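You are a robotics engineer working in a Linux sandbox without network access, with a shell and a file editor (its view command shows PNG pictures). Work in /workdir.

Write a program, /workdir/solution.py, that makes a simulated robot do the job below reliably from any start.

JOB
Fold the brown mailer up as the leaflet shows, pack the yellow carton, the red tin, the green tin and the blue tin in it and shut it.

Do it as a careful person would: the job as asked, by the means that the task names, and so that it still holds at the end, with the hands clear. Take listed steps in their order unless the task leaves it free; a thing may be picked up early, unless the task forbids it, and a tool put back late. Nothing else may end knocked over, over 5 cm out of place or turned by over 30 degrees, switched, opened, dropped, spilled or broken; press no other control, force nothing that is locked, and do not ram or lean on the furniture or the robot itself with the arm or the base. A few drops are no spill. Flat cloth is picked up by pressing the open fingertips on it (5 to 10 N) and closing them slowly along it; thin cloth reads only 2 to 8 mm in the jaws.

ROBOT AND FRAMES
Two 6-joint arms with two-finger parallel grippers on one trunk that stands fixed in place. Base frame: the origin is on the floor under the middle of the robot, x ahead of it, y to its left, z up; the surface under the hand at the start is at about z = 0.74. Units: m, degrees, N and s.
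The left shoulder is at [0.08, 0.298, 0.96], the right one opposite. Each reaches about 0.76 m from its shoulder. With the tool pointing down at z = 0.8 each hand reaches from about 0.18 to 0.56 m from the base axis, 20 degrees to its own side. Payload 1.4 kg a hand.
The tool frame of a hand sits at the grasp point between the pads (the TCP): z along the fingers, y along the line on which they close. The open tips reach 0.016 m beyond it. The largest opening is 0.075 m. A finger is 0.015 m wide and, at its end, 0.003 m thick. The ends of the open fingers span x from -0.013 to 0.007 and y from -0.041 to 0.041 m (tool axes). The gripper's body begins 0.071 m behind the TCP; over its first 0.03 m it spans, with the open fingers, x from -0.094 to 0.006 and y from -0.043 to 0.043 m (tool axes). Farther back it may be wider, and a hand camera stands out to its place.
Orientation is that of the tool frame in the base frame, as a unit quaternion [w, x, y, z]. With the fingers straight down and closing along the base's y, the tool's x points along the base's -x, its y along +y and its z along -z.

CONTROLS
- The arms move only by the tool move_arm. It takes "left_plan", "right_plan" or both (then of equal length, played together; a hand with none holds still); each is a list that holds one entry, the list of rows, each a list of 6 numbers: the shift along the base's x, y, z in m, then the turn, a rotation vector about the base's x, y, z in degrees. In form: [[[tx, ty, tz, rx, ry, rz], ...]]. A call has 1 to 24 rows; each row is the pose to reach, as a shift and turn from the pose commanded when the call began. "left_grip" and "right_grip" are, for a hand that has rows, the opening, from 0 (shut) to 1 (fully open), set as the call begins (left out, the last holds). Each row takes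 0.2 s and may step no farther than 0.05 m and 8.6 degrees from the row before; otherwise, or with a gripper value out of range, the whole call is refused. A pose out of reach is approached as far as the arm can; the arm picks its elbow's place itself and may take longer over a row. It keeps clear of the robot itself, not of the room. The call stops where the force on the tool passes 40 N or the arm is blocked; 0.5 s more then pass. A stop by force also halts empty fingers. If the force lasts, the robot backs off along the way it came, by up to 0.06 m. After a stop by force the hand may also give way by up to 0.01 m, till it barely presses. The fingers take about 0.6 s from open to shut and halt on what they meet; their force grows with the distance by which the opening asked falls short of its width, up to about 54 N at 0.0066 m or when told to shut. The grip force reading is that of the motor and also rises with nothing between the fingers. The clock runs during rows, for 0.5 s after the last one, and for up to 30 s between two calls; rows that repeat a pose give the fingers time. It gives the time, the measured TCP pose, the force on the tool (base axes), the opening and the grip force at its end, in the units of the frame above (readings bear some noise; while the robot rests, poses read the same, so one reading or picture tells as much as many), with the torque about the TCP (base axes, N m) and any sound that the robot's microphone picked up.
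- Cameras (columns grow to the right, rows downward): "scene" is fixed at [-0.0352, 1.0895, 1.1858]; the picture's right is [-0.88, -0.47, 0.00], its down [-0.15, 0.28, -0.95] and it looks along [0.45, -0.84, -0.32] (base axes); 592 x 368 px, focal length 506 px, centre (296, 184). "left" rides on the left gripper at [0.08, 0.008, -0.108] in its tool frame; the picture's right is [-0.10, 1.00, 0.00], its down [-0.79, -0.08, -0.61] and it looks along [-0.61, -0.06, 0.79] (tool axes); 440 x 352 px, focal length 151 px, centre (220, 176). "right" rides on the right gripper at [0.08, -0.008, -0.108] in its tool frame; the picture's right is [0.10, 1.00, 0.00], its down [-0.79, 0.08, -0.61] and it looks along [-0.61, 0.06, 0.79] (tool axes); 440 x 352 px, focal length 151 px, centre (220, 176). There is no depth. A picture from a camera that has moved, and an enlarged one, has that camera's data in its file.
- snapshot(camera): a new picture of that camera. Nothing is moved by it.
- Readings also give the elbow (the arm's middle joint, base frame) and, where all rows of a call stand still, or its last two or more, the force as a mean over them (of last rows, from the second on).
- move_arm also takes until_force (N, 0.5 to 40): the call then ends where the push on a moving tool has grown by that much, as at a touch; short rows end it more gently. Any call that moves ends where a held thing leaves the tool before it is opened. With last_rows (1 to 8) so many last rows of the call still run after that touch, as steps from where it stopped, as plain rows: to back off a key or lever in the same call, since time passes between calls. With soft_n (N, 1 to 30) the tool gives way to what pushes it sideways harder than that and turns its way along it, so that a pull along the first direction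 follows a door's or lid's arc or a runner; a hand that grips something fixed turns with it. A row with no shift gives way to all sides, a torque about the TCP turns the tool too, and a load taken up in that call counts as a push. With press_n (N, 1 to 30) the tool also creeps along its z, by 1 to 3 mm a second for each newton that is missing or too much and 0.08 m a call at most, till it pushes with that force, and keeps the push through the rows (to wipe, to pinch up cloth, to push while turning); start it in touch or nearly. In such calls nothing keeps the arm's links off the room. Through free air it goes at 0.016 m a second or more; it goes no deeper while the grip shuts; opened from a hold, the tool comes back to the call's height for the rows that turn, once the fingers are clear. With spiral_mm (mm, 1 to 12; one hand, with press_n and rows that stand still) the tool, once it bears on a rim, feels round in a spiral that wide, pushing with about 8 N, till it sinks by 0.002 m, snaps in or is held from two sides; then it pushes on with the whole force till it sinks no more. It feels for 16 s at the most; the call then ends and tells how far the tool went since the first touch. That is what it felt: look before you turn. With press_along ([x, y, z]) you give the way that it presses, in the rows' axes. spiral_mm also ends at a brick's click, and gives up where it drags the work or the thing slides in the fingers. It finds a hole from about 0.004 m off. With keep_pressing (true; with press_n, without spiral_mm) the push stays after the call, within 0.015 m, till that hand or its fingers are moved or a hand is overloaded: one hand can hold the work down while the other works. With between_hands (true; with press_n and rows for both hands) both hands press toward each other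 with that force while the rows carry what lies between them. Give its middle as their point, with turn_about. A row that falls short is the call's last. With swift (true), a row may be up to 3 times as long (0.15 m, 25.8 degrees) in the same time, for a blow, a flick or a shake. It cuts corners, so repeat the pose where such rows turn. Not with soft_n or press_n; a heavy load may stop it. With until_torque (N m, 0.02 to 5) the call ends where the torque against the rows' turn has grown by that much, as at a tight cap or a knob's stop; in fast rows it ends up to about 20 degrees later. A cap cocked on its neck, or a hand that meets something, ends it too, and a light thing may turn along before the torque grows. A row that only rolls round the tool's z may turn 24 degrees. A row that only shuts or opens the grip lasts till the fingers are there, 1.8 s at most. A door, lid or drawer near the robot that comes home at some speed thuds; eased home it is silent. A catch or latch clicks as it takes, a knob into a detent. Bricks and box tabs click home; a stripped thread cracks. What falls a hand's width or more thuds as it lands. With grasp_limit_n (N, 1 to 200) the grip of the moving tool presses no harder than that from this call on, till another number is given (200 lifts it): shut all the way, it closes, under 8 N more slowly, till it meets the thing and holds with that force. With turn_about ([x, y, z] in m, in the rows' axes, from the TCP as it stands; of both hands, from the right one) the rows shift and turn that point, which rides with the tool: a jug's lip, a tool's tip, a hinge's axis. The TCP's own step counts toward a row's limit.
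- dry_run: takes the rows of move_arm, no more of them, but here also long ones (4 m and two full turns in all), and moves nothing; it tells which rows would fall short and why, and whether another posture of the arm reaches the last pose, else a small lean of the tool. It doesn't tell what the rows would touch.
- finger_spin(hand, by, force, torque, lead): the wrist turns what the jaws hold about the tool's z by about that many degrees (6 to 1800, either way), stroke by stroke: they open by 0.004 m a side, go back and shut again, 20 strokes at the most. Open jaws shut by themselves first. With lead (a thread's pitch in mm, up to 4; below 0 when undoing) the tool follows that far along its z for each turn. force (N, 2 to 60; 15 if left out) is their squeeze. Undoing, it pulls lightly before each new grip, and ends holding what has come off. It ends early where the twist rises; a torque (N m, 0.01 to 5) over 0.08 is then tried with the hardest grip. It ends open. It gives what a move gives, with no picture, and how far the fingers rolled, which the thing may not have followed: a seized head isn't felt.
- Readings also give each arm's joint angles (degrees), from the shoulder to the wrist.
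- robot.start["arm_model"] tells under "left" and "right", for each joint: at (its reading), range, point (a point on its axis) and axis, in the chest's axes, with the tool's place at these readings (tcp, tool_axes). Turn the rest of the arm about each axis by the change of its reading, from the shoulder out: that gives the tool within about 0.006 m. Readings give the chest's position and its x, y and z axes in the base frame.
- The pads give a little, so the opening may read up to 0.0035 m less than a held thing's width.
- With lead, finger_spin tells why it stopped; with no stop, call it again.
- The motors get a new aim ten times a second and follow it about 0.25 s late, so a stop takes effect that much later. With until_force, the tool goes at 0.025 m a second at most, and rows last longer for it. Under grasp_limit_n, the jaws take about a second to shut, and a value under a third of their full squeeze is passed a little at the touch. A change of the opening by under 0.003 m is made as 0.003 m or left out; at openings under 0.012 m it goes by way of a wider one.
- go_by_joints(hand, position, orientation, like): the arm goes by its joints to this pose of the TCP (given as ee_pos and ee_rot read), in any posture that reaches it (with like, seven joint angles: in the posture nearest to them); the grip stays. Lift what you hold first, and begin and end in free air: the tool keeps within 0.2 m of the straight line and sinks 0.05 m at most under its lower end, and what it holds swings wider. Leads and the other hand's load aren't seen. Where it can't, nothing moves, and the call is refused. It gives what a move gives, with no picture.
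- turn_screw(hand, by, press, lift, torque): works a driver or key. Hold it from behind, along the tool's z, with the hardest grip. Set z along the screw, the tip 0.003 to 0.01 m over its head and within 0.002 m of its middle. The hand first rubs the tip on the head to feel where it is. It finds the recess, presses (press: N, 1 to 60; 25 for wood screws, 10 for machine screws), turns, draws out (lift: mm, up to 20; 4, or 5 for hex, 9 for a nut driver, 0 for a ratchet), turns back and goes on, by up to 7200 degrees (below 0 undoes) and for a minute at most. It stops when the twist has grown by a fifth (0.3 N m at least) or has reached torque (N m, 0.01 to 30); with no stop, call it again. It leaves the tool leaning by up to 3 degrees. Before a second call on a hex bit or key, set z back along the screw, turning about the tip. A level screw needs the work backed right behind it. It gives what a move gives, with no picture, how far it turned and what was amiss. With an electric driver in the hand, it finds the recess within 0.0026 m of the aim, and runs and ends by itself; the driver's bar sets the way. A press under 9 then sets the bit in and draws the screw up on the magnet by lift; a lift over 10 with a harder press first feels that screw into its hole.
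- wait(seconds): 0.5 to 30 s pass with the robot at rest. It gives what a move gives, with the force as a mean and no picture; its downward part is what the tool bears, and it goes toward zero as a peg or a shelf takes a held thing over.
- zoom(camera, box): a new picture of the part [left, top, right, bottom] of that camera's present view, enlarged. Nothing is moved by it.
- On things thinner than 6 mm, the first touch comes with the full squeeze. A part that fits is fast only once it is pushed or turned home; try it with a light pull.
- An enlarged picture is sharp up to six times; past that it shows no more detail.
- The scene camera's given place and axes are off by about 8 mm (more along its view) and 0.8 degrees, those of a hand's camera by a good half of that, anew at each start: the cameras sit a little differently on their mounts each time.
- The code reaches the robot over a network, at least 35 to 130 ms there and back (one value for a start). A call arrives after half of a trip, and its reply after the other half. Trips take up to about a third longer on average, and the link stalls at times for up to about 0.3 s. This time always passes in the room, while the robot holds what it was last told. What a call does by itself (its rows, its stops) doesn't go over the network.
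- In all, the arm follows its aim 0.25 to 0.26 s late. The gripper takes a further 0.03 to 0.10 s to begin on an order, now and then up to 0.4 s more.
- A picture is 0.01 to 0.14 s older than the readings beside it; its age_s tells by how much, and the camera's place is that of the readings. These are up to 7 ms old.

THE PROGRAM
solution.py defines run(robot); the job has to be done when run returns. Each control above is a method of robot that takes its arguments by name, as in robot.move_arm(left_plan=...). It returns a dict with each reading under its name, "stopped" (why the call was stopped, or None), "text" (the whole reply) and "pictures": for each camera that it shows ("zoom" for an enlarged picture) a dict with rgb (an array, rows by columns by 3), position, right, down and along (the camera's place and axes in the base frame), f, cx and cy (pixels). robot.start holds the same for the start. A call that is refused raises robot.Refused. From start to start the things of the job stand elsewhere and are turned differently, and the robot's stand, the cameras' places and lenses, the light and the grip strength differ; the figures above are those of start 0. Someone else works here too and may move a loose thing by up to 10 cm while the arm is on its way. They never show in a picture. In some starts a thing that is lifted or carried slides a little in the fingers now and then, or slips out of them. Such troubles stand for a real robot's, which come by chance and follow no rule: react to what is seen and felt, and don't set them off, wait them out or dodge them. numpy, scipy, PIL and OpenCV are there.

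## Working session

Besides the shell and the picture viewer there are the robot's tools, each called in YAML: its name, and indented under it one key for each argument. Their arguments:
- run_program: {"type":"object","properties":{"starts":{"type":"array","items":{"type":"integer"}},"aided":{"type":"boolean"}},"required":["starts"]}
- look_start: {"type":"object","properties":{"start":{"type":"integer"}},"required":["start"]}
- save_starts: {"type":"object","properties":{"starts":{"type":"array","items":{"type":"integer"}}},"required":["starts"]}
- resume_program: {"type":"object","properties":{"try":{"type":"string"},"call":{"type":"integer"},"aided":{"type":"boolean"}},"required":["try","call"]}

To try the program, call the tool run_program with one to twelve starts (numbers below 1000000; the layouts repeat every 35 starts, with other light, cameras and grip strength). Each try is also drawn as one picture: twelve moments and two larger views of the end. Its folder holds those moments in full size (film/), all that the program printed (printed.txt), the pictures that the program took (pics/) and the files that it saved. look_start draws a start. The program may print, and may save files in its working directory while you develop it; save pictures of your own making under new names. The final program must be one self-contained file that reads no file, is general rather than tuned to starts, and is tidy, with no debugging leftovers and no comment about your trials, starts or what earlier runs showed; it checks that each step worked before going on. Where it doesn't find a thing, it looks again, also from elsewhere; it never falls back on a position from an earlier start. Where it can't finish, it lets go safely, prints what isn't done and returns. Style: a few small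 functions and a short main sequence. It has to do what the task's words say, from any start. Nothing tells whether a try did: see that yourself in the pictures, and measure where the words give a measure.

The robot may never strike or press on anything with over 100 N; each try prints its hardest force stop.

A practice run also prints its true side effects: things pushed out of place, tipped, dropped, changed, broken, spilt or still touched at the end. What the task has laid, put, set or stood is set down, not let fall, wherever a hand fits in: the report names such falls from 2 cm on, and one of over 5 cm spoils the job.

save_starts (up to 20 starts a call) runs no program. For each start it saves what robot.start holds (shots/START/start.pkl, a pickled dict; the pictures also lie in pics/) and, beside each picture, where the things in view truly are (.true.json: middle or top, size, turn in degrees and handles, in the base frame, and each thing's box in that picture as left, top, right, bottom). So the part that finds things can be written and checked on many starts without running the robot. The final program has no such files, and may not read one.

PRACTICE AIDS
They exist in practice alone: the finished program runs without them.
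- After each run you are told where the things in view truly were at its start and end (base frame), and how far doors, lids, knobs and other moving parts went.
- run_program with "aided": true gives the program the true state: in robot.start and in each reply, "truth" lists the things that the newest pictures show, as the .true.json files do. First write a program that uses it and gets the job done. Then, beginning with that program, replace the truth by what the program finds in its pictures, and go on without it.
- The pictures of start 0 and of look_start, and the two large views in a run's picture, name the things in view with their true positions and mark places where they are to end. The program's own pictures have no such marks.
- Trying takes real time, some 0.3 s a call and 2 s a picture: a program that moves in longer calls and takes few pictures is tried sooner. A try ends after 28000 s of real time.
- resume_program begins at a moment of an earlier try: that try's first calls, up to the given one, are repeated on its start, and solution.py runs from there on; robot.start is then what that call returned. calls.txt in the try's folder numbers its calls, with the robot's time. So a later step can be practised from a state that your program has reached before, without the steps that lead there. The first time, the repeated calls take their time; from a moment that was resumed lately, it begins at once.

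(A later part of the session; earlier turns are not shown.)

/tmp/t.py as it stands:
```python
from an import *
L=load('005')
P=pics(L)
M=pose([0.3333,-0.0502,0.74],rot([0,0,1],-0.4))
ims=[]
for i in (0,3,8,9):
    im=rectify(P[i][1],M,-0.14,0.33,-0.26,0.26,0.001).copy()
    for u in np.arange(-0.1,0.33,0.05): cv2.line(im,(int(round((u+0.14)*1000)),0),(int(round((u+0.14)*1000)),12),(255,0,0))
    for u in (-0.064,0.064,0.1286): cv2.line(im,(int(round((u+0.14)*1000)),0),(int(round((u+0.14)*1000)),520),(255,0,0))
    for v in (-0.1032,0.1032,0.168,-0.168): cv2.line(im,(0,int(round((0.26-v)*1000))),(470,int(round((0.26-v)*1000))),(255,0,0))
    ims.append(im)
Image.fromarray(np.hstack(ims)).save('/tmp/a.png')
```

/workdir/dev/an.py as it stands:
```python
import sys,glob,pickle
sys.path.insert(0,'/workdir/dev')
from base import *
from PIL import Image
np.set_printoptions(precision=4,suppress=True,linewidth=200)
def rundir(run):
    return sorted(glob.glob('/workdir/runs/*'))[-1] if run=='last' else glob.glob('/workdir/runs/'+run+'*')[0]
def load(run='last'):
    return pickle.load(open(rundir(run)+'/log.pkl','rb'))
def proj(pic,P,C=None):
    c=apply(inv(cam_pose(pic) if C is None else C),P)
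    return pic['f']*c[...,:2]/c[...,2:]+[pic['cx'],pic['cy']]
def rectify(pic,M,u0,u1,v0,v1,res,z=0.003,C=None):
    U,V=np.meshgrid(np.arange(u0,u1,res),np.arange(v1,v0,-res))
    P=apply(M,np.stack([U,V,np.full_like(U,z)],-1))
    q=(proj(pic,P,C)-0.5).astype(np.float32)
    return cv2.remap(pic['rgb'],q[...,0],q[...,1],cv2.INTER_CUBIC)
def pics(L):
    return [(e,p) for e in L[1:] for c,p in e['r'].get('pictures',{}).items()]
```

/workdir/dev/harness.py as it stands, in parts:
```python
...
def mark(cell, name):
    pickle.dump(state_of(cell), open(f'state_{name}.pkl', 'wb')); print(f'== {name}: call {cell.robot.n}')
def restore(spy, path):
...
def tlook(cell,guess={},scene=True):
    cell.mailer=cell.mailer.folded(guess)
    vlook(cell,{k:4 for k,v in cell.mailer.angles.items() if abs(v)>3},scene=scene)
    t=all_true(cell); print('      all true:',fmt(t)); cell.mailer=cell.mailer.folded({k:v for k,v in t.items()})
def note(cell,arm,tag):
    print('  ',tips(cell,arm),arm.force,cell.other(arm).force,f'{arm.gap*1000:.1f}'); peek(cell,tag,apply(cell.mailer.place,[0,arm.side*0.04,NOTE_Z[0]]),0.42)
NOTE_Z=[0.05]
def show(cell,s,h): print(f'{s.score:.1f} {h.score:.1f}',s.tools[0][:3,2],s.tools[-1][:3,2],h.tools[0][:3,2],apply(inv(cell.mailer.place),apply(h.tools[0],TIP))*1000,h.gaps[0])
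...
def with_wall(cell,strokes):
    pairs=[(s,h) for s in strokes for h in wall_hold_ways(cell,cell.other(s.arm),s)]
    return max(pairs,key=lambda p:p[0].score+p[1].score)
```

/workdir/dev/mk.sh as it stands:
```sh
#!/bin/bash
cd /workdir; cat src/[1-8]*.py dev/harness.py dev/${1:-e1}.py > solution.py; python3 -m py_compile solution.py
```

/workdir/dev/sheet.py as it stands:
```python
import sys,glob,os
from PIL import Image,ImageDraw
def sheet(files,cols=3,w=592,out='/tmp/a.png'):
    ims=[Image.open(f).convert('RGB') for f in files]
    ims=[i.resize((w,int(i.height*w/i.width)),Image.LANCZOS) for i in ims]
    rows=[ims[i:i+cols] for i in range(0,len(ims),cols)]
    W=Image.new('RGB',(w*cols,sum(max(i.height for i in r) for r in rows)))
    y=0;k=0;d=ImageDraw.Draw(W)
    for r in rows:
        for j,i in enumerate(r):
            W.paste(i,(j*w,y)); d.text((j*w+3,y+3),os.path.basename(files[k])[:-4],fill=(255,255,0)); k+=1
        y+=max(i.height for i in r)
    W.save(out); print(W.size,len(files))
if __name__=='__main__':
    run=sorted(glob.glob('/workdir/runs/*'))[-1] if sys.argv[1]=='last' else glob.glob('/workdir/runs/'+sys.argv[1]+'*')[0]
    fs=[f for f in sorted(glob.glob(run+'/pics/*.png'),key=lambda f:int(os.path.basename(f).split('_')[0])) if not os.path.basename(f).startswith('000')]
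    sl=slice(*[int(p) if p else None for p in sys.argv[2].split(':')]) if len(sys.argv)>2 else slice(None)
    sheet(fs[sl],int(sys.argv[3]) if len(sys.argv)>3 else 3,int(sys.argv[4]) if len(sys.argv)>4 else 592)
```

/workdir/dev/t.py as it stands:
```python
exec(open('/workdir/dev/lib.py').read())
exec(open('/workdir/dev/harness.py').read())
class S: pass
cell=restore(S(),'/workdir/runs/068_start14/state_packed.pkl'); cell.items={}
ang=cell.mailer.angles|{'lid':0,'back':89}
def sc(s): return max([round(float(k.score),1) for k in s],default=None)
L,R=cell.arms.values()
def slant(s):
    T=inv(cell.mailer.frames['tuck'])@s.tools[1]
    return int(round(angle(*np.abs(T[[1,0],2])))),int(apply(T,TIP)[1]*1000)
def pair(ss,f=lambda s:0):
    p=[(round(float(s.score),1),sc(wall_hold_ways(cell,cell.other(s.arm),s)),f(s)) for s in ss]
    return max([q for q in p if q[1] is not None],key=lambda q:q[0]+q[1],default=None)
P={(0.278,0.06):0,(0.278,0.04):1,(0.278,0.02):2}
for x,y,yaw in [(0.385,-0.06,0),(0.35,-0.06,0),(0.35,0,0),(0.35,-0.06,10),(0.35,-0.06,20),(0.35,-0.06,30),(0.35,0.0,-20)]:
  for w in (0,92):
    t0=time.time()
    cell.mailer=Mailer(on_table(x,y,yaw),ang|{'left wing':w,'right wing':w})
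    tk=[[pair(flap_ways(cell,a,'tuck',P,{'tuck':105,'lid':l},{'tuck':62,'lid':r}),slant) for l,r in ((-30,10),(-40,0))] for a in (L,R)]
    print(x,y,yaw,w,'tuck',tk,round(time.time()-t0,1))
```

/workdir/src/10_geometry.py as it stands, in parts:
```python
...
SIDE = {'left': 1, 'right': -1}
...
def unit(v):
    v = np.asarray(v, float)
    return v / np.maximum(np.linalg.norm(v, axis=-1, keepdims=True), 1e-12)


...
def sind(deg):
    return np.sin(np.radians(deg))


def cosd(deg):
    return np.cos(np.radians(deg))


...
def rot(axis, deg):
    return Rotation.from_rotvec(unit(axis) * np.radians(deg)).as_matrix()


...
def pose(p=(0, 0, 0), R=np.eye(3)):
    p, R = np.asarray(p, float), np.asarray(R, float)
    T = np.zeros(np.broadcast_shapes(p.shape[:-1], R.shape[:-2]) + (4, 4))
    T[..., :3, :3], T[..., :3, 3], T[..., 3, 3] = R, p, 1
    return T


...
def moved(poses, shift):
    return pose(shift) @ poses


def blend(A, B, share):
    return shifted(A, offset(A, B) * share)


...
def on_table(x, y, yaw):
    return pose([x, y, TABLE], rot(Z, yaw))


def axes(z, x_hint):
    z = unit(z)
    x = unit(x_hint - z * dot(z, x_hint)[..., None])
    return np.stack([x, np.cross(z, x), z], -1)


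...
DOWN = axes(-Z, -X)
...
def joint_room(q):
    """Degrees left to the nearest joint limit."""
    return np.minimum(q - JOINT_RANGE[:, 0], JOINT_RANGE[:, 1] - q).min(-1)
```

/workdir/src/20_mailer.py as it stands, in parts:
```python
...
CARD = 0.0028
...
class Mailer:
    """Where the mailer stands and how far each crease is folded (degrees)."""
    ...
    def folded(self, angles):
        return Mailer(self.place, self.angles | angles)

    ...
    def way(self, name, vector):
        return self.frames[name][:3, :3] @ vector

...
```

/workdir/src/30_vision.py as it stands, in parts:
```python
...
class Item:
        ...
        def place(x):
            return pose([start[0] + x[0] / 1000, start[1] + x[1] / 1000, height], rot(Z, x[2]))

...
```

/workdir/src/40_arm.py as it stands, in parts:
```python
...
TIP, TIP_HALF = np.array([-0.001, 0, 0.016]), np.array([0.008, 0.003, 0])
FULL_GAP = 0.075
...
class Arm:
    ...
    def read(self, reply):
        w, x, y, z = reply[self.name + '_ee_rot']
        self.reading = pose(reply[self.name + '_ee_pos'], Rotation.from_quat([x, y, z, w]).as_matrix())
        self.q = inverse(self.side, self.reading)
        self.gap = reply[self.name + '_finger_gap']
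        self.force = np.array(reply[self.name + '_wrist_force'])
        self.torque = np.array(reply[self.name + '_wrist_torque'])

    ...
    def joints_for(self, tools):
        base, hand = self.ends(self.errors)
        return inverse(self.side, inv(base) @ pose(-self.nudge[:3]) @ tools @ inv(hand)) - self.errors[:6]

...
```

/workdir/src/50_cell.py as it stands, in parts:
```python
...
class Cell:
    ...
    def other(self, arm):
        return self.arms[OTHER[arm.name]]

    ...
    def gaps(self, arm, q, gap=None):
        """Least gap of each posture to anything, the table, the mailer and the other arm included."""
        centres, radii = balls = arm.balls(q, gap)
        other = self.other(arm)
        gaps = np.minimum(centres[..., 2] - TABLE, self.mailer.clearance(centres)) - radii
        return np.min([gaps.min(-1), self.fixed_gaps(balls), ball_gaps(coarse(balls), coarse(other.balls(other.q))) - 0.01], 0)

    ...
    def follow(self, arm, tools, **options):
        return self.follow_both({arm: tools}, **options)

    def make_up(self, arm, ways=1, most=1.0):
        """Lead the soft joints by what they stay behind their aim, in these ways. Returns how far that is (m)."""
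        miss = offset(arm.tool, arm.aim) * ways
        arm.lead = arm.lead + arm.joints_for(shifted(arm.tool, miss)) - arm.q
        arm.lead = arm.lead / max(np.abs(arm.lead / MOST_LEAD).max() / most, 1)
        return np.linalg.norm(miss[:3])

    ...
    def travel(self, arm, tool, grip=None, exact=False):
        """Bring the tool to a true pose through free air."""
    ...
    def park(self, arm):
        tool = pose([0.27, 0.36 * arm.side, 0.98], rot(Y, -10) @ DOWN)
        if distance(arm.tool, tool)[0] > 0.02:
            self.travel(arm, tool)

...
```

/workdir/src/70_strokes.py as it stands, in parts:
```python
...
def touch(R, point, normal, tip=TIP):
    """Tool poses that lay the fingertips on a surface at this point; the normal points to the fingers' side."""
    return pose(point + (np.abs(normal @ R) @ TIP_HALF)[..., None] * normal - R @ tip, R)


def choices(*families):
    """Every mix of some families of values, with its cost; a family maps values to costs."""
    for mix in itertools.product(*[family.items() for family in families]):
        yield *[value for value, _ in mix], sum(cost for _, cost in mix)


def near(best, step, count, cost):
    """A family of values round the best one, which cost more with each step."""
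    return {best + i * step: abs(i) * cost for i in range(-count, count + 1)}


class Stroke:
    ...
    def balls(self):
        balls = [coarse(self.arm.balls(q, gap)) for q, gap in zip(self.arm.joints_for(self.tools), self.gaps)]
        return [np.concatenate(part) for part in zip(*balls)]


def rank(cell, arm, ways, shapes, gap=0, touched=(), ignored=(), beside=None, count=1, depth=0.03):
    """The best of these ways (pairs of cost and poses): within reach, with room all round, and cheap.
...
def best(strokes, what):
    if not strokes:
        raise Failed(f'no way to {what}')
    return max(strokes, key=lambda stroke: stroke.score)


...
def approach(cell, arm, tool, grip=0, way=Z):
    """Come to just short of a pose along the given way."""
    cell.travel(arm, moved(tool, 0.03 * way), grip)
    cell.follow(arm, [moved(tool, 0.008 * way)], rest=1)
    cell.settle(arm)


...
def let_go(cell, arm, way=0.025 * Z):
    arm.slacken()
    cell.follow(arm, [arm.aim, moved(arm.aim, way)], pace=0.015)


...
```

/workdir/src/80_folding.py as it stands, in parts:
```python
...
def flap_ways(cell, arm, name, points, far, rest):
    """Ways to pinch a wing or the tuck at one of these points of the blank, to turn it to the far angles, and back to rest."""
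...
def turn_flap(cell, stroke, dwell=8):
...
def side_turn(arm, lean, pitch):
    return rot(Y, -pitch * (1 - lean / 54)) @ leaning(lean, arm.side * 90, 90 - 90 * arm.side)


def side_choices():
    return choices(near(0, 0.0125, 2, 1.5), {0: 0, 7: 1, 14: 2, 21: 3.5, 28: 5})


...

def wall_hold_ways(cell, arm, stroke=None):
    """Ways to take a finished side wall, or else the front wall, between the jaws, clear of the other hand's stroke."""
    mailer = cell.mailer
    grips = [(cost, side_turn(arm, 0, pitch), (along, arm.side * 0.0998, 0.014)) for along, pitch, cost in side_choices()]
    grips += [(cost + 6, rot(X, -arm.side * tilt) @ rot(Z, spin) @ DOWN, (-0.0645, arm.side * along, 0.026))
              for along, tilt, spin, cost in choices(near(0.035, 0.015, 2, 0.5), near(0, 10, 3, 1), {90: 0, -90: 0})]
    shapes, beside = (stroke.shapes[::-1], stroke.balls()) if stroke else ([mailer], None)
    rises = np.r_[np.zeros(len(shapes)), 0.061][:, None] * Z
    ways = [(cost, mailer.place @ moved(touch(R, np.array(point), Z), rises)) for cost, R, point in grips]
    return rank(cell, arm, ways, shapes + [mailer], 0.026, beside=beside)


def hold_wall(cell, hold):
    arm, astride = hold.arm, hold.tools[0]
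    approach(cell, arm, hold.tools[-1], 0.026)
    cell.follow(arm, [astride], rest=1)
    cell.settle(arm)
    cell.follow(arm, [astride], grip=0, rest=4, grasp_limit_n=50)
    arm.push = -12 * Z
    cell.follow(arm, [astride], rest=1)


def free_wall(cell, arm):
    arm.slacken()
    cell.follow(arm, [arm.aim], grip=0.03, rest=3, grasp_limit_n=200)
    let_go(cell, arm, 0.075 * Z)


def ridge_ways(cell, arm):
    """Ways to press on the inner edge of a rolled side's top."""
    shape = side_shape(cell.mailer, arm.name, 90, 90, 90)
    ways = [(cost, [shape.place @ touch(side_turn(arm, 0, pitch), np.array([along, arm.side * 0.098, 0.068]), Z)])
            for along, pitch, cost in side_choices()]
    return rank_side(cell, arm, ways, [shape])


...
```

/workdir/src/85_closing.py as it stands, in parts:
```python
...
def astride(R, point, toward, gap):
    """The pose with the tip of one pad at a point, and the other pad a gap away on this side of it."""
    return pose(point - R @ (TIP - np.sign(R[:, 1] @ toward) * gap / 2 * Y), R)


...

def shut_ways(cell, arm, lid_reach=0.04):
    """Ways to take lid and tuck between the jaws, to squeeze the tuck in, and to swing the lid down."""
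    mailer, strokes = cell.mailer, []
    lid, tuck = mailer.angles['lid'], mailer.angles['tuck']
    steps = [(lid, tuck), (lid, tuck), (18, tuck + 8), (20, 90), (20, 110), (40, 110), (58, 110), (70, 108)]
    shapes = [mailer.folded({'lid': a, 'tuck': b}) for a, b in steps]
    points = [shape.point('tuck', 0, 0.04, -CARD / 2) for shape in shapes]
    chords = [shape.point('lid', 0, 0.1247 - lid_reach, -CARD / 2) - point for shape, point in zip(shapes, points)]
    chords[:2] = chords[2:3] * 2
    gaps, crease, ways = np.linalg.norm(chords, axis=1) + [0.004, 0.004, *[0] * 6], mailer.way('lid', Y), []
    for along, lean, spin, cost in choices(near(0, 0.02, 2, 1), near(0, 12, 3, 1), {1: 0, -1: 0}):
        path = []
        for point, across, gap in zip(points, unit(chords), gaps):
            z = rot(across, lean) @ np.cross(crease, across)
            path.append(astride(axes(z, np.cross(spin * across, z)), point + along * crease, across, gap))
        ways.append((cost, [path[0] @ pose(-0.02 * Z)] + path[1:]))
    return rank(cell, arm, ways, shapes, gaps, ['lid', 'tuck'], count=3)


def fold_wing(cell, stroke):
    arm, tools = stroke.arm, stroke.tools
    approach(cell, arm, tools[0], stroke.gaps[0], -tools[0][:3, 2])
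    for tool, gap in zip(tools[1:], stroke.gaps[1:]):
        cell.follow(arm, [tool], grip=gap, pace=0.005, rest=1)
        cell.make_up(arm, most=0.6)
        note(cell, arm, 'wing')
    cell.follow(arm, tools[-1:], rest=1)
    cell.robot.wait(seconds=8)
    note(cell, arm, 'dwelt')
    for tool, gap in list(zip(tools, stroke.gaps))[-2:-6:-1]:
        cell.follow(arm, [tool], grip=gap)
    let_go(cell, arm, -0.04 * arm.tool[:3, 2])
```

```bash
cd /workdir && python3 - <<'EOF'
s=open('src/80_folding.py').read()
s=s.replace("""    grips += [(cost + 6, rot(X, -arm.side * tilt) @ rot(Z, spin) @ DOWN, (-0.0645, arm.side * along, 0.026))
              for along, tilt, spin, cost in choices(near(0.035, 0.015, 2, 0.5), near(0, 10, 3, 1), {90: 0, -90: 0})]""",
"""    grips += [(cost + 5, rot(X, -arm.side * tilt) @ rot(Z, spin) @ DOWN, (-0.0645, arm.side * along, 0.028 + abs(tilt) / 5000))
              for along, tilt, spin, cost in choices(near(0.035, 0.015, 2, 0.5), near(10, 10, 4, 0.5), {90: 0, -90: 0})]""")
open('src/80_folding.py','w').write(s)
EOF
sed -i 's/((-30,10),(-40,0))/((-40,0),(-40,8),(-45,5))/; s/(0.35,-0.06,10),(0.35,-0.06,20),(0.35,-0.06,30),(0.35,0.0,-20)/(0.37,-0.03,0),(0.35,-0.06,20)/' dev/t.py; python3 dev/t.py
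```

```text
0.385 -0.06 0 0 tuck [[(11.5, 2.3, (45, 59)), (11.5, 2.3, (45, 59)), (11.5, 2.3, (45, 59))], [(11.0, 3.3, (60, -59)), (11.0, 2.3, (60, -59)), (11.0, 2.3, (60, -59))]] 2.3
0.385 -0.06 0 92 tuck [[(9.5, 2.3, (45, 19)), (9.5, 2.3, (45, 19)), (9.5, 2.3, (45, 19))], [(9.5, 2.3, (45, -20)), (9.5, 2.3, (45, -20)), (9.5, 2.3, (45, -20))]] 1.9
0.35 -0.06 0 0 tuck [[(11.5, 2.3, (45, 59)), (11.5, 2.3, (45, 59)), (11.5, 2.3, (45, 59))], [(12.0, 3.2, (30, -59)), (9.2, 2.3, (30, -59)), (10.4, 2.3, (30, -59))]] 2.4
0.35 -0.06 0 92 tuck [[(10.0, 2.3, (30, 39)), (9.5, 2.3, (45, 19)), (9.5, 2.3, (45, 19))], [(10.0, 2.3, (30, -39)), (9.6, 0.6, (30, -39)), (10.0, 1.6, (30, -39))]] 2.2
0.35 0 0 0 tuck [[(11.5, 3.4, (45, 59)), (11.1, 2.3, (30, 59)), (11.5, 2.3, (45, 59))], [(11.9, 2.8, (30, -59)), (11.9, 2.3, (30, -59)), (11.9, 2.3, (30, -59))]] 2.3
0.35 0 0 92 tuck [[(10.4, 2.3, (30, 39)), (9.5, 2.3, (45, 19)), (10.4, 1.6, (30, 39))], [(11.0, 2.3, (30, -39)), (9.5, 2.3, (45, -19)), (11.0, 1.6, (30, -39))]] 2.0
0.37 -0.03 0 0 tuck [[(11.5, 2.3, (45, 59)), (11.5, 2.3, (45, 59)), (11.5, 2.3, (45, 59))], [(12.0, 2.8, (30, -59)), (11.5, 2.3, (30, -59)), (12.0, 2.3, (30, -59))]] 2.2
0.37 -0.03 0 92 tuck [[(9.5, 2.3, (45, 19)), (9.5, 2.3, (45, 19)), (9.5, 2.3, (45, 19))], [(9.5, 2.3, (45, -19)), (9.5, 2.3, (45, -19)), (9.5, 2.3, (45, -19))]] 2.0
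0.35 -0.06 20 0 tuck [[(12.0, 2.3, (30, 59)), (12.0, 2.3, (30, 59)), (12.0, 2.3, (30, 59))], [None, None, None]] 1.3
0.35 -0.06 20 92 tuck [[(11.0, 2.3, (30, 39)), (9.5, 2.3, (45, 19)), (11.0, 1.6, (30, 39))], [None, None, None]] 1.3
```

```bash
cd /workdir && python3 - <<'EOF'
s=open('src/80_folding.py').read()
a=s.index('def wall_hold_ways'); b=s.index('def hold_wall')
s=s[:a]+'''def wall_hold_ways(cell, arm, shapes, beside=None):
    """Ways to keep a finished side wall, or else the front wall, between the jaws through these shapes, and to leave it."""
    grips = [(cost, side_turn(arm, 0, pitch), (along, arm.side * 0.0998, 0.014)) for along, pitch, cost in side_choices()]
    grips += [(cost + 5, rot(X, -arm.side * tilt) @ rot(Z, spin) @ DOWN, (-0.0645, arm.side * along, 0.028 + abs(tilt) / 5000))
              for along, tilt, spin, cost in choices(near(0.035, 0.015, 2, 0.5), near(10, 10, 4, 0.5), {90: 0, -90: 0})]
    shapes = shapes[:1] + shapes + shapes[-1:]
    places = moved(np.array([shape.place for shape in shapes]), np.r_[0.061, [0] * (len(shapes) - 2), 0.061][:, None] * Z)
    return rank(cell, arm, [(cost, places @ touch(R, np.array(point), Z)) for cost, R, point in grips], shapes, 0.026, beside=beside)


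'''+s[b:]
s=s.replace("""    arm, astride = hold.arm, hold.tools[0]
    approach(cell, arm, hold.tools[-1], 0.026)""","""    arm, astride = hold.arm, hold.tools[1]
    approach(cell, arm, hold.tools[0], 0.026)""")
s=s.replace('''def ridge_ways''','''def slide_box(cell, goal):
    """Take the box by a wall and slide it to a place."""
    shapes = [Mailer(blend(cell.mailer.place, goal, t), cell.mailer.angles) for t in np.linspace(0, 1, 5)]
    hold = best([way for arm in cell.arms.values() for way in wall_hold_ways(cell, arm, shapes)], 'slide the box')
    cell.park(cell.other(hold.arm))
    hold_wall(cell, hold)
    hold.arm.push = -3 * Z
    cell.follow(hold.arm, hold.tools[2:-1], rest=1)
    cell.mailer = shapes[-1]
    free_wall(cell, hold.arm)


def ridge_ways''')
open('src/80_folding.py','w').write(s)
s=open('dev/harness.py').read()
s=s.replace("wall_hold_ways(cell,cell.other(s.arm),s)","wall_hold_ways(cell,cell.other(s.arm),s.shapes,s.balls())")
open('dev/harness.py','w').write(s)
EOF
cat > dev/e17.py <<'EOF'
def experiment(spy):
    cell = restore(spy,'/workdir/runs/069_start14/state_rightwing.pkl'); NOTE_Z[0]=0.11
    cell.mailer=cell.mailer.folded({f'{s} {p}':90 for s in SIDE for p in ('outer','top','inner','front ear','back ear')}|{'front':90,'back':90})
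    arm=cell.arms['right']
    P={(0.278,0.06):0,(0.278,0.04):1,(0.278,0.02):2}
    s,h=with_wall(cell,flap_ways(cell,arm,'tuck',P,{'tuck':105,'lid':-40},{'tuck':62,'lid':8})); show(cell,s,h)
    cell.park(arm); hold_wall(cell,h); note(cell,h.arm,'held')
    turn_flap(cell,s); free_wall(cell,h.arm); tlook(cell,{'tuck':62})
    mark(cell,'tuck')
    slide_box(cell,on_table(0.35,-0.02,-30)); tlook(cell)
    mark(cell,'slid')
    for r in (0.04,0.03): print([k.score for k in shut_ways(cell,arm,r)])
EOF
dev/mk.sh e17
```

```text
(no output)
```

resume_program:
  try: "069_start14"
  call: 952
  aided: true

```text
start 14: the program ran to its end; ended at 1547 s after 51 calls; force stops 0; side effects: none; picture: runs/070_start14/film.png
truly, at the start (base frame, m): brown mailer middle [0.372, 0.043, 0.741], turned -92.0 degrees; yellow carton middle [0.529, -0.175, 0.751], turned -54.0 degrees; brown mailer inside top [0.376, 0.043, 0.743], turned -92.0 degrees; red tin middle [0.313, 0.359, 0.75], turned 120.0 degrees; green tin middle [0.526, 0.245, 0.75], turned -123.0 degrees; blue tin middle [0.27, -0.25, 0.75], turned -76.0 degrees; brown mailer right front ear middle [0.272, -0.082, 0.741], turned to -0.0 degrees (shut 90.0, open 0.0); brown mailer right outer wall middle [0.367, -0.093, 0.741], turned to 0.0 degrees (shut 90.0, open 0.0); brown mailer front wall middle [0.276, 0.047, 0.741], turned to 0.0 degrees (shut 90.0, open 0.0); brown mailer right wall top middle [0.365, -0.129, 0.741], turned to 0.0 degrees (shut 90.0, open 0.0); brown mailer right inner wall middle [0.364, -0.164, 0.741], turned to 0.0 degrees (shut 90.0, open 0.0); brown mailer left front ear middle [0.282, 0.175, 0.741], turned to -0.0 degrees (shut 90.0, open 0.0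); brown mailer left outer wall middle [0.378, 0.179, 0.741], turned to 0.0 degrees (shut 90.0, open 0.0); brown mailer left wall top middle [0.379, 0.215, 0.741], turned to 0.0 degrees (shut 90.0, open 0.0); brown mailer right back ear middle [0.462, -0.089, 0.741], turned to 0.0 degrees (shut 90.0, open 0.0); brown mailer left inner wall middle [0.381, 0.25, 0.741], turned to 0.0 degrees (shut 90.0, open 0.0)
truly, at the end (base frame, m): brown mailer middle [0.356, -0.02, 0.741], turned -119.0 degrees; yellow carton middle [0.328, -0.068, 0.754], turned -30.0 degrees; brown mailer inside top [0.36, -0.022, 0.743], turned -119.0 degrees; red tin middle [0.362, 0.033, 0.753], turned -180.0 degrees; green tin middle [0.397, -0.009, 0.753], turned -30.0 degrees; blue tin middle [0.34, -0.022, 0.753], turned 48.0 degrees; brown mailer front wall middle [0.3, 0.012, 0.774], turned to 89.5 degrees (shut 90.0, open 0.0); brown mailer right wall top middle [0.307, -0.107, 0.807], turned to 85.6 degrees (shut 90.0, open 0.0); brown mailer right lid wing middle [0.35, -0.12, 0.872], turned to 94.8 degrees (shut 90.0, open 0.0); brown mailer right inner wall middle [0.309, -0.104, 0.775], turned to 93.7 degrees (shut 90.0, open 0.0); brown mailer lid middle [0.415, -0.053, 0.869], turned to -5.4 degrees (shut 90.0, open 0.0); brown mailer right outer wall middle [0.305, -0.11, 0.774], turned to 89.6 degrees (shut 90.0, open 0.0); brown mailer tuck flap middle [0.399, -0.044, 0.947], turned to 60.9 degrees (shut 90.0, open 0.0); brown mailer left wall top middle [0.406, 0.067, 0.807], turned to 88.8 degrees (shut 90.0, open 0.0); brown mailer back wall middle [0.412, -0.051, 0.774], turned to 90.9 degrees (shut 90.0, open 0.0); brown mailer left front ear middle [0.375, 0.085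, 0.773], turned to 89.6 degrees (shut 90.0, open 0.0)
truly, parts that move: brown mailer right front ear turns from 90 (shut) to 0 (open) degrees: -0 at the start, -0 to 89.6 on the way, 89.6 at the end; brown mailer right outer wall turns from 90 (shut) to 0 (open) degrees: 0 at the start, 0 to 89.6 on the way, 89.6 at the end; brown mailer front wall turns from 90 (shut) to 0 (open) degrees: 0 at the start, 0 to 90.3 on the way, 89.5 at the end; brown mailer right wall top turns from 90 (shut) to 0 (open) degrees: 0 at the start, 0 to 85.6 on the way, 85.6 at the end; brown mailer right inner wall turns from 90 (shut) to 0 (open) degrees: 0 at the start, 0 to 94.8 on the way, 93.7 at the end; brown mailer left front ear turns from 90 (shut) to 0 (open) degrees: -0 at the start, -0 to 89.6 on the way, 89.6 at the end; brown mailer left outer wall turns from 90 (shut) to 0 (open) degrees: 0 at the start, 0 to 89.6 on the way, 89.6 at the end; brown mailer left wall top turns from 90 (shut) to 0 (open) degrees: 0 at the start, 0 to 89.2 on the way, 88.8 at the end
9.2 2.1 [ 0.   0.7 -0.7] [ 0.7  0.7 -0.2] [-0.1 -0.8 -0.6] [-64.5  35.  105.1] 0.026
   [-63.6  35.9  42.  -66.1  35.9  42. ] [ 0.6 -0.2 11.8] [1.1 0.2 1. ] 2.5
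[961] held: [388. -60.  -4. 742.   0.] front=90 LI=90 LT=89 LO=90 back=89 LW=94 RI=94 RT=86 RO=90
   [ 67.4 -19.4 218.6  69.7 -19.4 218.5] [0.6 0.5 1.2] [ 0.9 -0.6 11.3] 2.3
[968] pinched: [388. -60.  -4. 742.   0.] front=90 LI=90 LT=89 LO=90 RW=95 LW=94 back=89 RI=94
   [123.  -19.1 174.6 123.9 -19.1 176.7] [-1.5 -2.2  5.9] [-0.6  0.5  9.9] 2.3
[974] turned: [389. -60.  -3. 741.   0.] tuck=104 front=90 lid=-34 RW=95 LI=90 LT=89 LO=90 LW=94 back=85 RI=94
   [ 25.4 -20.2 200.   26.2 -20.2 202.2] [ 5.4  0.4 -0.5] [-0.7  0.6  9.4] 2.3
[977] back: [389. -60.  -3. 742.   0.] tuck=66 front=90 LI=90 LT=89 LO=90 lid=4 RW=95 LW=94 back=91 RT=86
[984] look: seen [384.6 -64.2  -3.8] front=88 back=90 lid=-2 tuck=65 LFE=90 LBE=90 LW=103 LO=87 LT=85 LI=90 RFE=90 RBE=90 RW=97 RO=94 RT=79 RI=90 agree 624 | true [389. -60.  -3. 741.   0.] tuck=61 LT=89 RW=95 front=90 LFE=90 LW=94 LI=90 LO=90 lid=-4 RT=86
      all true: tuck=61 LT=89 RW=95 front=90 LW=94 LI=90 LO=90 lid=-4 RT=86 back=91 LFE=90
== tuck: call 984
[1003] look: seen [353.  -21.8 -29.9] front=87 back=92 lid=-5 tuck=61 LFE=90 LBE=90 LW=96 LO=90 LT=89 LI=90 RFE=85 RBE=86 RW=95 RO=90 RT=78 RI=90 agree 702 | true [356. -20. -29. 741.   0.] front=90 RT=86 RW=95 RI=94 lid=-5 RO=90 tuck=61 LT=89 back=91 LFE=90
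      all true: front=90 RT=86 RW=95 RI=94 lid=-5 RO=90 tuck=61 LT=89 RBE=90 back=91 LFE=90
== slid: call 1003
[np.float64(-0.7245475283544218), np.float64(-1.724547528354262), np.float64(-1.7245475283544458)]
[np.float64(-1.5018701579323328), np.float64(-2.5018701579321867), np.float64(-3.501870157932176)]
```

```bash
cd /workdir && cat > dev/e18.py <<'EOF'
def experiment(spy):
    cell = restore(spy,'/workdir/runs/070_start14/state_slid.pkl'); NOTE_Z[0]=0.11
    arm=cell.arms['right']
    s=best(shut_ways(cell,arm,0.04),'shut'); print(s.score,s.gaps*1000,s.tools[:,:3,2],joint_room(arm.joints_for(s.tools)))
    cell.park(cell.other(arm))
    cell.travel(arm,s.tools[0],min(s.gaps[0],FULL_GAP),exact=True); note(cell,arm,'ready')
    for tool,gap in zip(s.tools[1:],s.gaps[1:]):
        cell.follow(arm,[tool],grip=gap,pace=0.005,rest=1)
        cell.make_up(arm,most=0.6); note(cell,arm,'step')
    mark(cell,'entered')
    cell.robot.snapshot(camera='right')
    cell.follow(arm,[arm.aim],grip=gap+0.01,rest=2); note(cell,arm,'open')
    let_go(cell,arm,-0.05*arm.tool[:3,2]); note(cell,arm,'left')
    cell.robot.wait(seconds=10); note(cell,arm,'later')
    mark(cell,'ajar')
EOF
dev/mk.sh e18
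```

```text
(no output)
```

resume_program:
  try: "070_start14"
  call: 1003
  aided: true

```text
start 14: the program ran to its end; ended at 1582 s after 24 calls; force stops 0; side effects: mailer lid is still touched; mailer flap is still touched; picture: runs/071_start14/film.png
truly, at the start (base frame, m): brown mailer middle [0.372, 0.043, 0.741], turned -92.0 degrees; yellow carton middle [0.529, -0.175, 0.751], turned -54.0 degrees; brown mailer inside top [0.376, 0.043, 0.743], turned -92.0 degrees; red tin middle [0.313, 0.359, 0.75], turned 120.0 degrees; green tin middle [0.526, 0.245, 0.75], turned -123.0 degrees; blue tin middle [0.27, -0.25, 0.75], turned -76.0 degrees; brown mailer right front ear middle [0.272, -0.082, 0.741], turned to -0.0 degrees (shut 90.0, open 0.0); brown mailer right outer wall middle [0.367, -0.093, 0.741], turned to 0.0 degrees (shut 90.0, open 0.0); brown mailer front wall middle [0.276, 0.047, 0.741], turned to 0.0 degrees (shut 90.0, open 0.0); brown mailer right wall top middle [0.365, -0.129, 0.741], turned to 0.0 degrees (shut 90.0, open 0.0); brown mailer right inner wall middle [0.364, -0.164, 0.741], turned to 0.0 degrees (shut 90.0, open 0.0); brown mailer left front ear middle [0.282, 0.175, 0.741], turned to -0.0 degrees (shut 90.0, open 0.0); brown mailer left outer wall middle [0.378, 0.179, 0.741], turned to 0.0 degrees (shut 90.0, open 0.0); brown mailer left wall top middle [0.379, 0.215, 0.741], turned to 0.0 degrees (shut 90.0, open 0.0); brown mailer right back ear middle [0.462, -0.089, 0.741], turned to 0.0 degrees (shut 90.0, open 0.0); brown mailer left inner wall middle [0.381, 0.25, 0.741], turned to 0.0 degrees (shut 90.0, open 0.0)
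truly, at the end (base frame, m): brown mailer middle [0.351, -0.026, 0.741], turned -119.0 degrees; yellow carton middle [0.322, -0.075, 0.754], turned -29.0 degrees; brown mailer inside top [0.354, -0.028, 0.743], turned -119.0 degrees; red tin middle [0.355, 0.027, 0.753], turned -179.0 degrees; green tin middle [0.39, -0.014, 0.753], turned -29.0 degrees; blue tin middle [0.333, -0.028, 0.753], turned 49.0 degrees; brown mailer tuck flap middle [0.299, 0.002, 0.854], turned to 84.4 degrees (shut 90.0, open 0.0); brown mailer lid middle [0.36, -0.032, 0.842], turned to 54.4 degrees (shut 90.0, open 0.0); brown mailer front wall middle [0.294, 0.004, 0.774], turned to 89.5 degrees (shut 90.0, open 0.0); brown mailer right lid wing middle [0.304, -0.104, 0.822], turned to 94.6 degrees (shut 90.0, open 0.0); brown mailer right wall top middle [0.303, -0.114, 0.807], turned to 85.7 degrees (shut 90.0, open 0.0); brown mailer right front ear middle [0.271, -0.097, 0.773], turned to 89.6 degrees (shut 90.0, open 0.0); brown mailer right inner wall middle [0.304, -0.111, 0.775], turned to 93.7 degrees (shut 90.0, open 0.0); brown mailer right outer wall middle [0.301, -0.117, 0.774], turned to 89.6 degrees (shut 90.0, open 0.0); brown mailer left lid wing middle [0.391, 0.055, 0.822], turned to 94.0 degrees (shut 90.0, open 0.0); brown mailer left wall top middle [0.398, 0.062, 0.807], turned to 88.7 degrees (shut 90.0, open 0.0)
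truly, parts that move: brown mailer right front ear turns from 90 (shut) to 0 (open) degrees: -0 at the start, -0 to 89.6 on the way, 89.6 at the end; brown mailer right outer wall turns from 90 (shut) to 0 (open) degrees: 0 at the start, 0 to 89.6 on the way, 89.6 at the end; brown mailer front wall turns from 90 (shut) to 0 (open) degrees: 0 at the start, 0 to 89.9 on the way, 89.5 at the end; brown mailer right wall top turns from 90 (shut) to 0 (open) degrees: 0 at the start, 0 to 85.7 on the way, 85.7 at the end; brown mailer right inner wall turns from 90 (shut) to 0 (open) degrees: 0 at the start, 0 to 93.7 on the way, 93.7 at the end; brown mailer left front ear turns from 90 (shut) to 0 (open) degrees: -0 at the start, -0 to -0 on the way, -0 at the end; brown mailer left outer wall turns from 90 (shut) to 0 (open) degrees: 0 at the start, 0 to 89.6 on the way, 89.6 at the end; brown mailer left wall top turns from 90 (shut) to 0 (open) degrees: 0 at the start, 0 to 88.9 on the way, 88.7 at the end
-0.7245475283544218 [71.6 71.6 67.6 58.5 48.2 48.2 48.2 49.3] [[-0.1  0.8 -0.6]
 [-0.1  0.8 -0.6]
 [-0.1  0.8 -0.6]
 [ 0.   0.7 -0.7]
 [ 0.1  0.6 -0.8]
 [ 0.4  0.5 -0.8]
 [ 0.6  0.3 -0.7]
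 [ 0.7  0.3 -0.7]] [25.4 30.8 40.6 51.9 61.2 52.  44.1 41.3]
   [ 49.6 -12.1 226.5 106.9 -12.4 183.6] [ 2.6 -0.1  0. ] [ 1.3  0.1 -0.5] 71.6
[1006] ready: [356. -20. -29. 741.   0.] tuck=61 lid=-5 RW=95 LW=94 back=91 RT=86 RI=94 LT=89 RO=90 RFE=90
   [ 37.6  -1.3 215.3  94.6  -1.2 171.9] [ 5.  -1.   1.7] [ 0.7 -0.5  1. ] 71.6
[1008] step: [356. -20. -29. 741.   0.] tuck=63 lid=-4 RW=95 LW=94 back=91 RT=86 LT=89 RI=94 RO=90 LI=91
   [-16.1   0.8 187.4  38.6   1.6 147.1] [5.1 0.1 1.3] [-0.7  1.   0.5] 67.9
[1010] step: [356. -19. -29. 741.   0.] tuck=76 lid=16 RW=95 LW=94 RT=86 back=91 LT=89 RI=94 front=90 RO=90
   [-23.1   0.7 172.2  30.    0.8 146.6] [5.9 1.2 2.8] [ 0.6  0.6 -0.4] 58.9
[1012] step: [356. -19. -30. 741.   0.] tuck=86 lid=24 RW=95 LW=94 RT=86 back=91 LT=89 front=90 RI=94 RO=90
   [-17.7   0.6 161.1  28.6   0.6 148.1] [2.9 1.9 4.8] [0.9 0.2 0.4] 48.1
[1014] step: [355. -18. -30. 741.   0.] tuck=105 lid=25 RW=95 LW=94 RT=86 back=91 LT=89 front=90 RI=94 RO=90
   [-33.9   2.2 127.1  13.7   2.2 133.3] [1.9 2.4 2.3] [ 0.  -0.9  0. ] 48.1
[1016] step: [355. -18. -30. 741.   0.] tuck=121 lid=36 RW=95 LW=94 RT=86 front=90 back=91 LT=89 RI=94 RO=90
   [-48.9   1.7  95.3  -5.2   1.2 115.6] [0.1 1.2 4.7] [-0.2  0.1  0. ] 48.2
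[1018] step: [355. -18. -30. 741.   0.] tuck=121 lid=54 front=90 RW=95 RT=86 LW=94 RI=94 RFE=90 LT=89 back=91
   [-55.1   0.5  69.  -15.6   0.6  96.9] [0.3 0.7 4.7] [-0.1 -0.2 -0.6] 48.4
[1020] step: [355. -18. -30. 741.   0.] tuck=118 lid=69 front=90 RW=95 RT=86 RFE=90 LW=94 RI=94 RO=90 back=91
== entered: call 1020
   [-59.1   1.5  65.2 -10.7   0.9  99.6] [-0.5  1.5  6.3] [ 0.  -0.1 -0.8] 59.4
[1023] open: [356. -19. -30. 741.   0.] tuck=110 lid=67 front=89 RW=95 RT=86 LW=94 RFE=90 RI=94 RO=90 LT=89
   [-82.4 -22.5 100.3 -33.7 -23.7 134.6] [ 1.4  3.3 -1.7] [0.7 0.  0. ] 59.6
[1025] left: [351. -26. -29. 741.   0.] tuck=85 lid=54 front=90 RW=95 RT=86 RFE=90 RI=94 LW=94 RO=90 LT=89
   [-82.4 -22.5 100.3 -33.7 -23.7 134.6] [ 1.4  3.3 -1.7] [0.7 0.  0. ] 59.6
[1027] later: [351. -26. -29. 741.   0.] tuck=84 lid=54 front=90 RW=95 RT=86 RFE=90 RI=94 RO=90 LW=94 LT=89
== ajar: call 1027
```

```bash
cd /workdir && head -40 runs/071*/printed.txt; python3 dev/sheet.py last : 4 440
```

```text
-0.7245475283544218 [71.6 71.6 67.6 58.5 48.2 48.2 48.2 49.3] [[-0.1  0.8 -0.6]
 [-0.1  0.8 -0.6]
 [-0.1  0.8 -0.6]
 [ 0.   0.7 -0.7]
 [ 0.1  0.6 -0.8]
 [ 0.4  0.5 -0.8]
 [ 0.6  0.3 -0.7]
 [ 0.7  0.3 -0.7]] [25.4 30.8 40.6 51.9 61.2 52.  44.1 41.3]
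   [ 49.6 -12.1 226.5 106.9 -12.4 183.6] [ 2.6 -0.1  0. ] [ 1.3  0.1 -0.5] 71.6
[1006] ready: [356. -20. -29. 741.   0.] tuck=61 lid=-5 RW=95 LW=94 back=91 RT=86 RI=94 LT=89 RO=90 RFE=90
   [ 37.6  -1.3 215.3  94.6  -1.2 171.9] [ 5.  -1.   1.7] [ 0.7 -0.5  1. ] 71.6
[1008] step: [356. -20. -29. 741.   0.] tuck=63 lid=-4 RW=95 LW=94 back=91 RT=86 LT=89 RI=94 RO=90 LI=91
   [-16.1   0.8 187.4  38.6   1.6 147.1] [5.1 0.1 1.3] [-0.7  1.   0.5] 67.9
[1010] step: [356. -19. -29. 741.   0.] tuck=76 lid=16 RW=95 LW=94 RT=86 back=91 LT=89 RI=94 front=90 RO=90
   [-23.1   0.7 172.2  30.    0.8 146.6] [5.9 1.2 2.8] [ 0.6  0.6 -0.4] 58.9
[1012] step: [356. -19. -30. 741.   0.] tuck=86 lid=24 RW=95 LW=94 RT=86 back=91 LT=89 front=90 RI=94 RO=90
   [-17.7   0.6 161.1  28.6   0.6 148.1] [2.9 1.9 4.8] [0.9 0.2 0.4] 48.1
[1014] step: [355. -18. -30. 741.   0.] tuck=105 lid=25 RW=95 LW=94 RT=86 back=91 LT=89 front=90 RI=94 RO=90
   [-33.9   2.2 127.1  13.7   2.2 133.3] [1.9 2.4 2.3] [ 0.  -0.9  0. ] 48.1
[1016] step: [355. -18. -30. 741.   0.] tuck=121 lid=36 RW=95 LW=94 RT=86 front=90 back=91 LT=89 RI=94 RO=90
   [-48.9   1.7  95.3  -5.2   1.2 115.6] [0.1 1.2 4.7] [-0.2  0.1  0. ] 48.2
[1018] step: [355. -18. -30. 741.   0.] tuck=121 lid=54 front=90 RW=95 RT=86 LW=94 RI=94 RFE=90 LT=89 back=91
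   [-55.1   0.5  69.  -15.6   0.6  96.9] [0.3 0.7 4.7] [-0.1 -0.2 -0.6] 48.4
[1020] step: [355. -18. -30. 741.   0.] tuck=118 lid=69 front=90 RW=95 RT=86 RFE=90 LW=94 RI=94 RO=90 back=91
== entered: call 1020
   [-59.1   1.5  65.2 -10.7   0.9  99.6] [-0.5  1.5  6.3] [ 0.  -0.1 -0.8] 59.4
[1023] open: [356. -19. -30. 741.   0.] tuck=110 lid=67 front=89 RW=95 RT=86 LW=94 RFE=90 RI=94 RO=90 LT=89
   [-82.4 -22.5 100.3 -33.7 -23.7 134.6] [ 1.4  3.3 -1.7] [0.7 0.  0. ] 59.6
[1025] left: [351. -26. -29. 741.   0.] tuck=85 lid=54 front=90 RW=95 RT=86 RFE=90 RI=94 LW=94 RO=90 LT=89
   [-82.4 -22.5 100.3 -33.7 -23.7 134.6] [ 1.4  3.3 -1.7] [0.7 0.  0. ] 59.6
[1027] later: [351. -26. -29. 741.   0.] tuck=84 lid=54 front=90 RW=95 RT=86 RFE=90 RI=94 RO=90 LW=94 LT=89
== ajar: call 1027
(1760, 1171) 13
```

View /tmp/a.png

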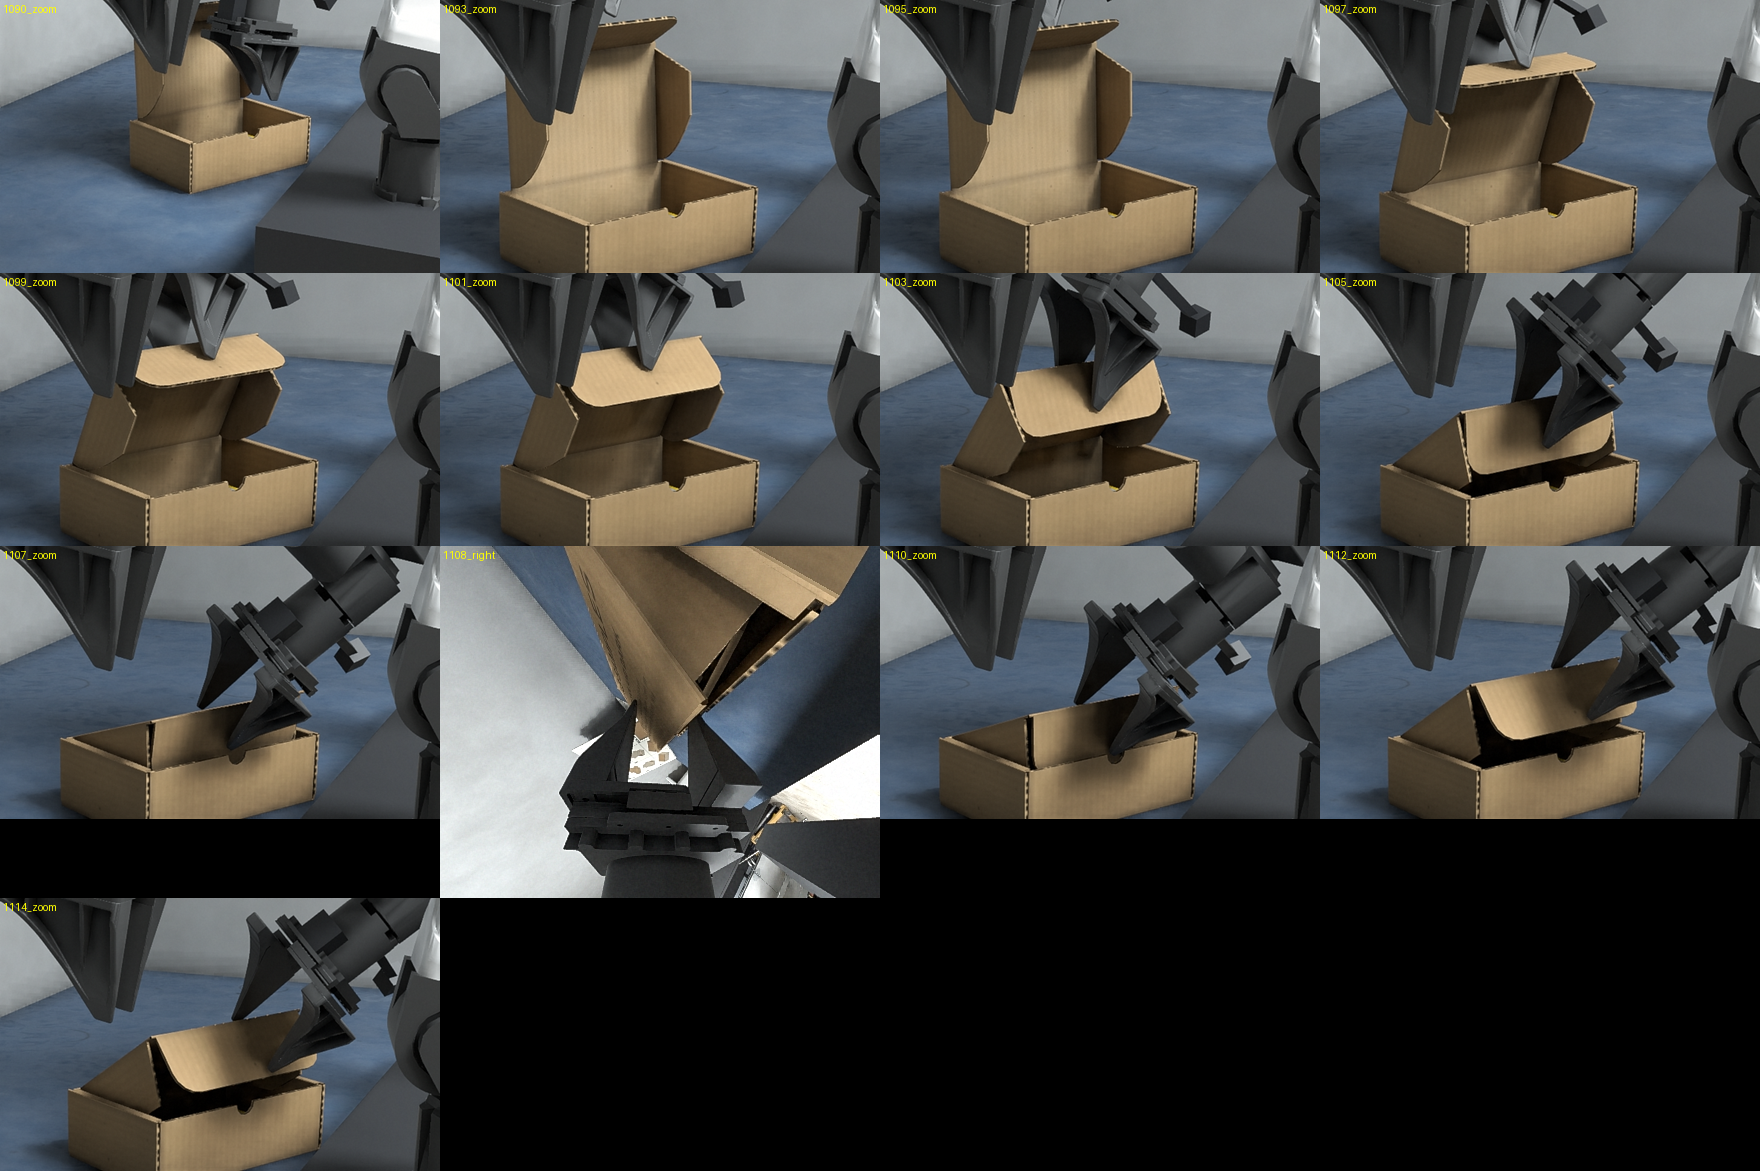

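```bash
cd /workdir && python3 - <<'EOF'
s=open('src/85_closing.py').read()
a=s.index('def shut_ways'); b=s.index('def fold_wing')
s=s[:a]+'''def shut_ways(cell, arm):
    """Ways to take lid and tuck between the jaws, to squeeze the tuck in, and to bring the lid down with the rear finger."""
    mailer, crease = cell.mailer, cell.mailer.way('lid', Y)
    lid, tuck = mailer.angles['lid'], mailer.angles['tuck']
    steps = [(lid, tuck), (lid, tuck), (max(lid, 18), tuck + 8), (max(lid, 20), 90), (max(lid, 20), 108), (max(lid, 40), 108),
             (60, 108), (71, 106), (73, 100), (77, 97), (84, 93), (90, 90)]
    shapes = [mailer.folded({'lid': a, 'tuck': b}) for a, b in steps]
    on_tuck, on_lid = (np.array([shape.point(name, 0, out, -CARD / 2) for shape in shapes]) for name, out in (('tuck', 0.04), ('lid', 0.085)))
    chords = on_lid - on_tuck
    chords[:2] = chords[2] + 0.004 * unit(chords[2])
    chords[8:] = [gap * mailer.way('base', [cosd(slope), 0, sind(slope)]) for gap, slope in ((0.05, 16), (0.052, 0), (0.056, -6), (0.056, -8))]
    on_tuck[8:] = on_lid[8:] - chords[8:]
    gaps, ways = np.linalg.norm(chords, axis=1), []
    for along, lean, spin, cost in choices(near(0, 0.02, 2, 1), near(0, 12, 3, 1), {1: 0, -1: 0}):
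        path = []
        for point, across, gap in zip(on_tuck, unit(chords), gaps):
            z = rot(across, lean) @ np.cross(crease, across)
            path.append(astride(axes(z, np.cross(spin * across, z)), point + along * crease, across, gap))
        ways.append((cost, [path[0] @ pose(-0.02 * Z)] + path[1:]))
    return rank(cell, arm, ways, shapes, gaps, ['lid', 'tuck', 'front'], count=3, depth=0.02)


'''+s[b:]
open('src/85_closing.py','w').write(s)
EOF
cat > dev/e18.py <<'EOF'
def experiment(spy):
    cell = restore(spy,'/workdir/runs/070_start14/state_slid.pkl'); NOTE_Z[0]=0.09
    arm=cell.arms['right']
    s=best(shut_ways(cell,arm),'shut'); print(s.score,s.gaps*1000,joint_room(arm.joints_for(s.tools)))
    cell.park(cell.other(arm))
    cell.travel(arm,s.tools[0],min(s.gaps[0],FULL_GAP),exact=True)
    for i,(tool,gap) in enumerate(zip(s.tools[1:],s.gaps[1:])):
        cell.follow(arm,[tool],grip=gap,pace=0.005,rest=1)
        cell.make_up(arm,most=0.6)
        if i>2: note(cell,arm,'step')
    arm.push_at=TIP+np.sign(tool[:3,1]@cell.mailer.way('base',X))*gap/2*Y; arm.push=-12*Z
    cell.follow(arm,[tool],rest=2); note(cell,arm,'pressed')
    cell.robot.wait(seconds=15)
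    mark(cell,'pressed')
    let_go(cell,arm,0.06*Z); note(cell,arm,'left')
    cell.robot.wait(seconds=20); note(cell,arm,'later')
    mark(cell,'shut')
EOF
dev/mk.sh e18
```

```text
(no output)
```

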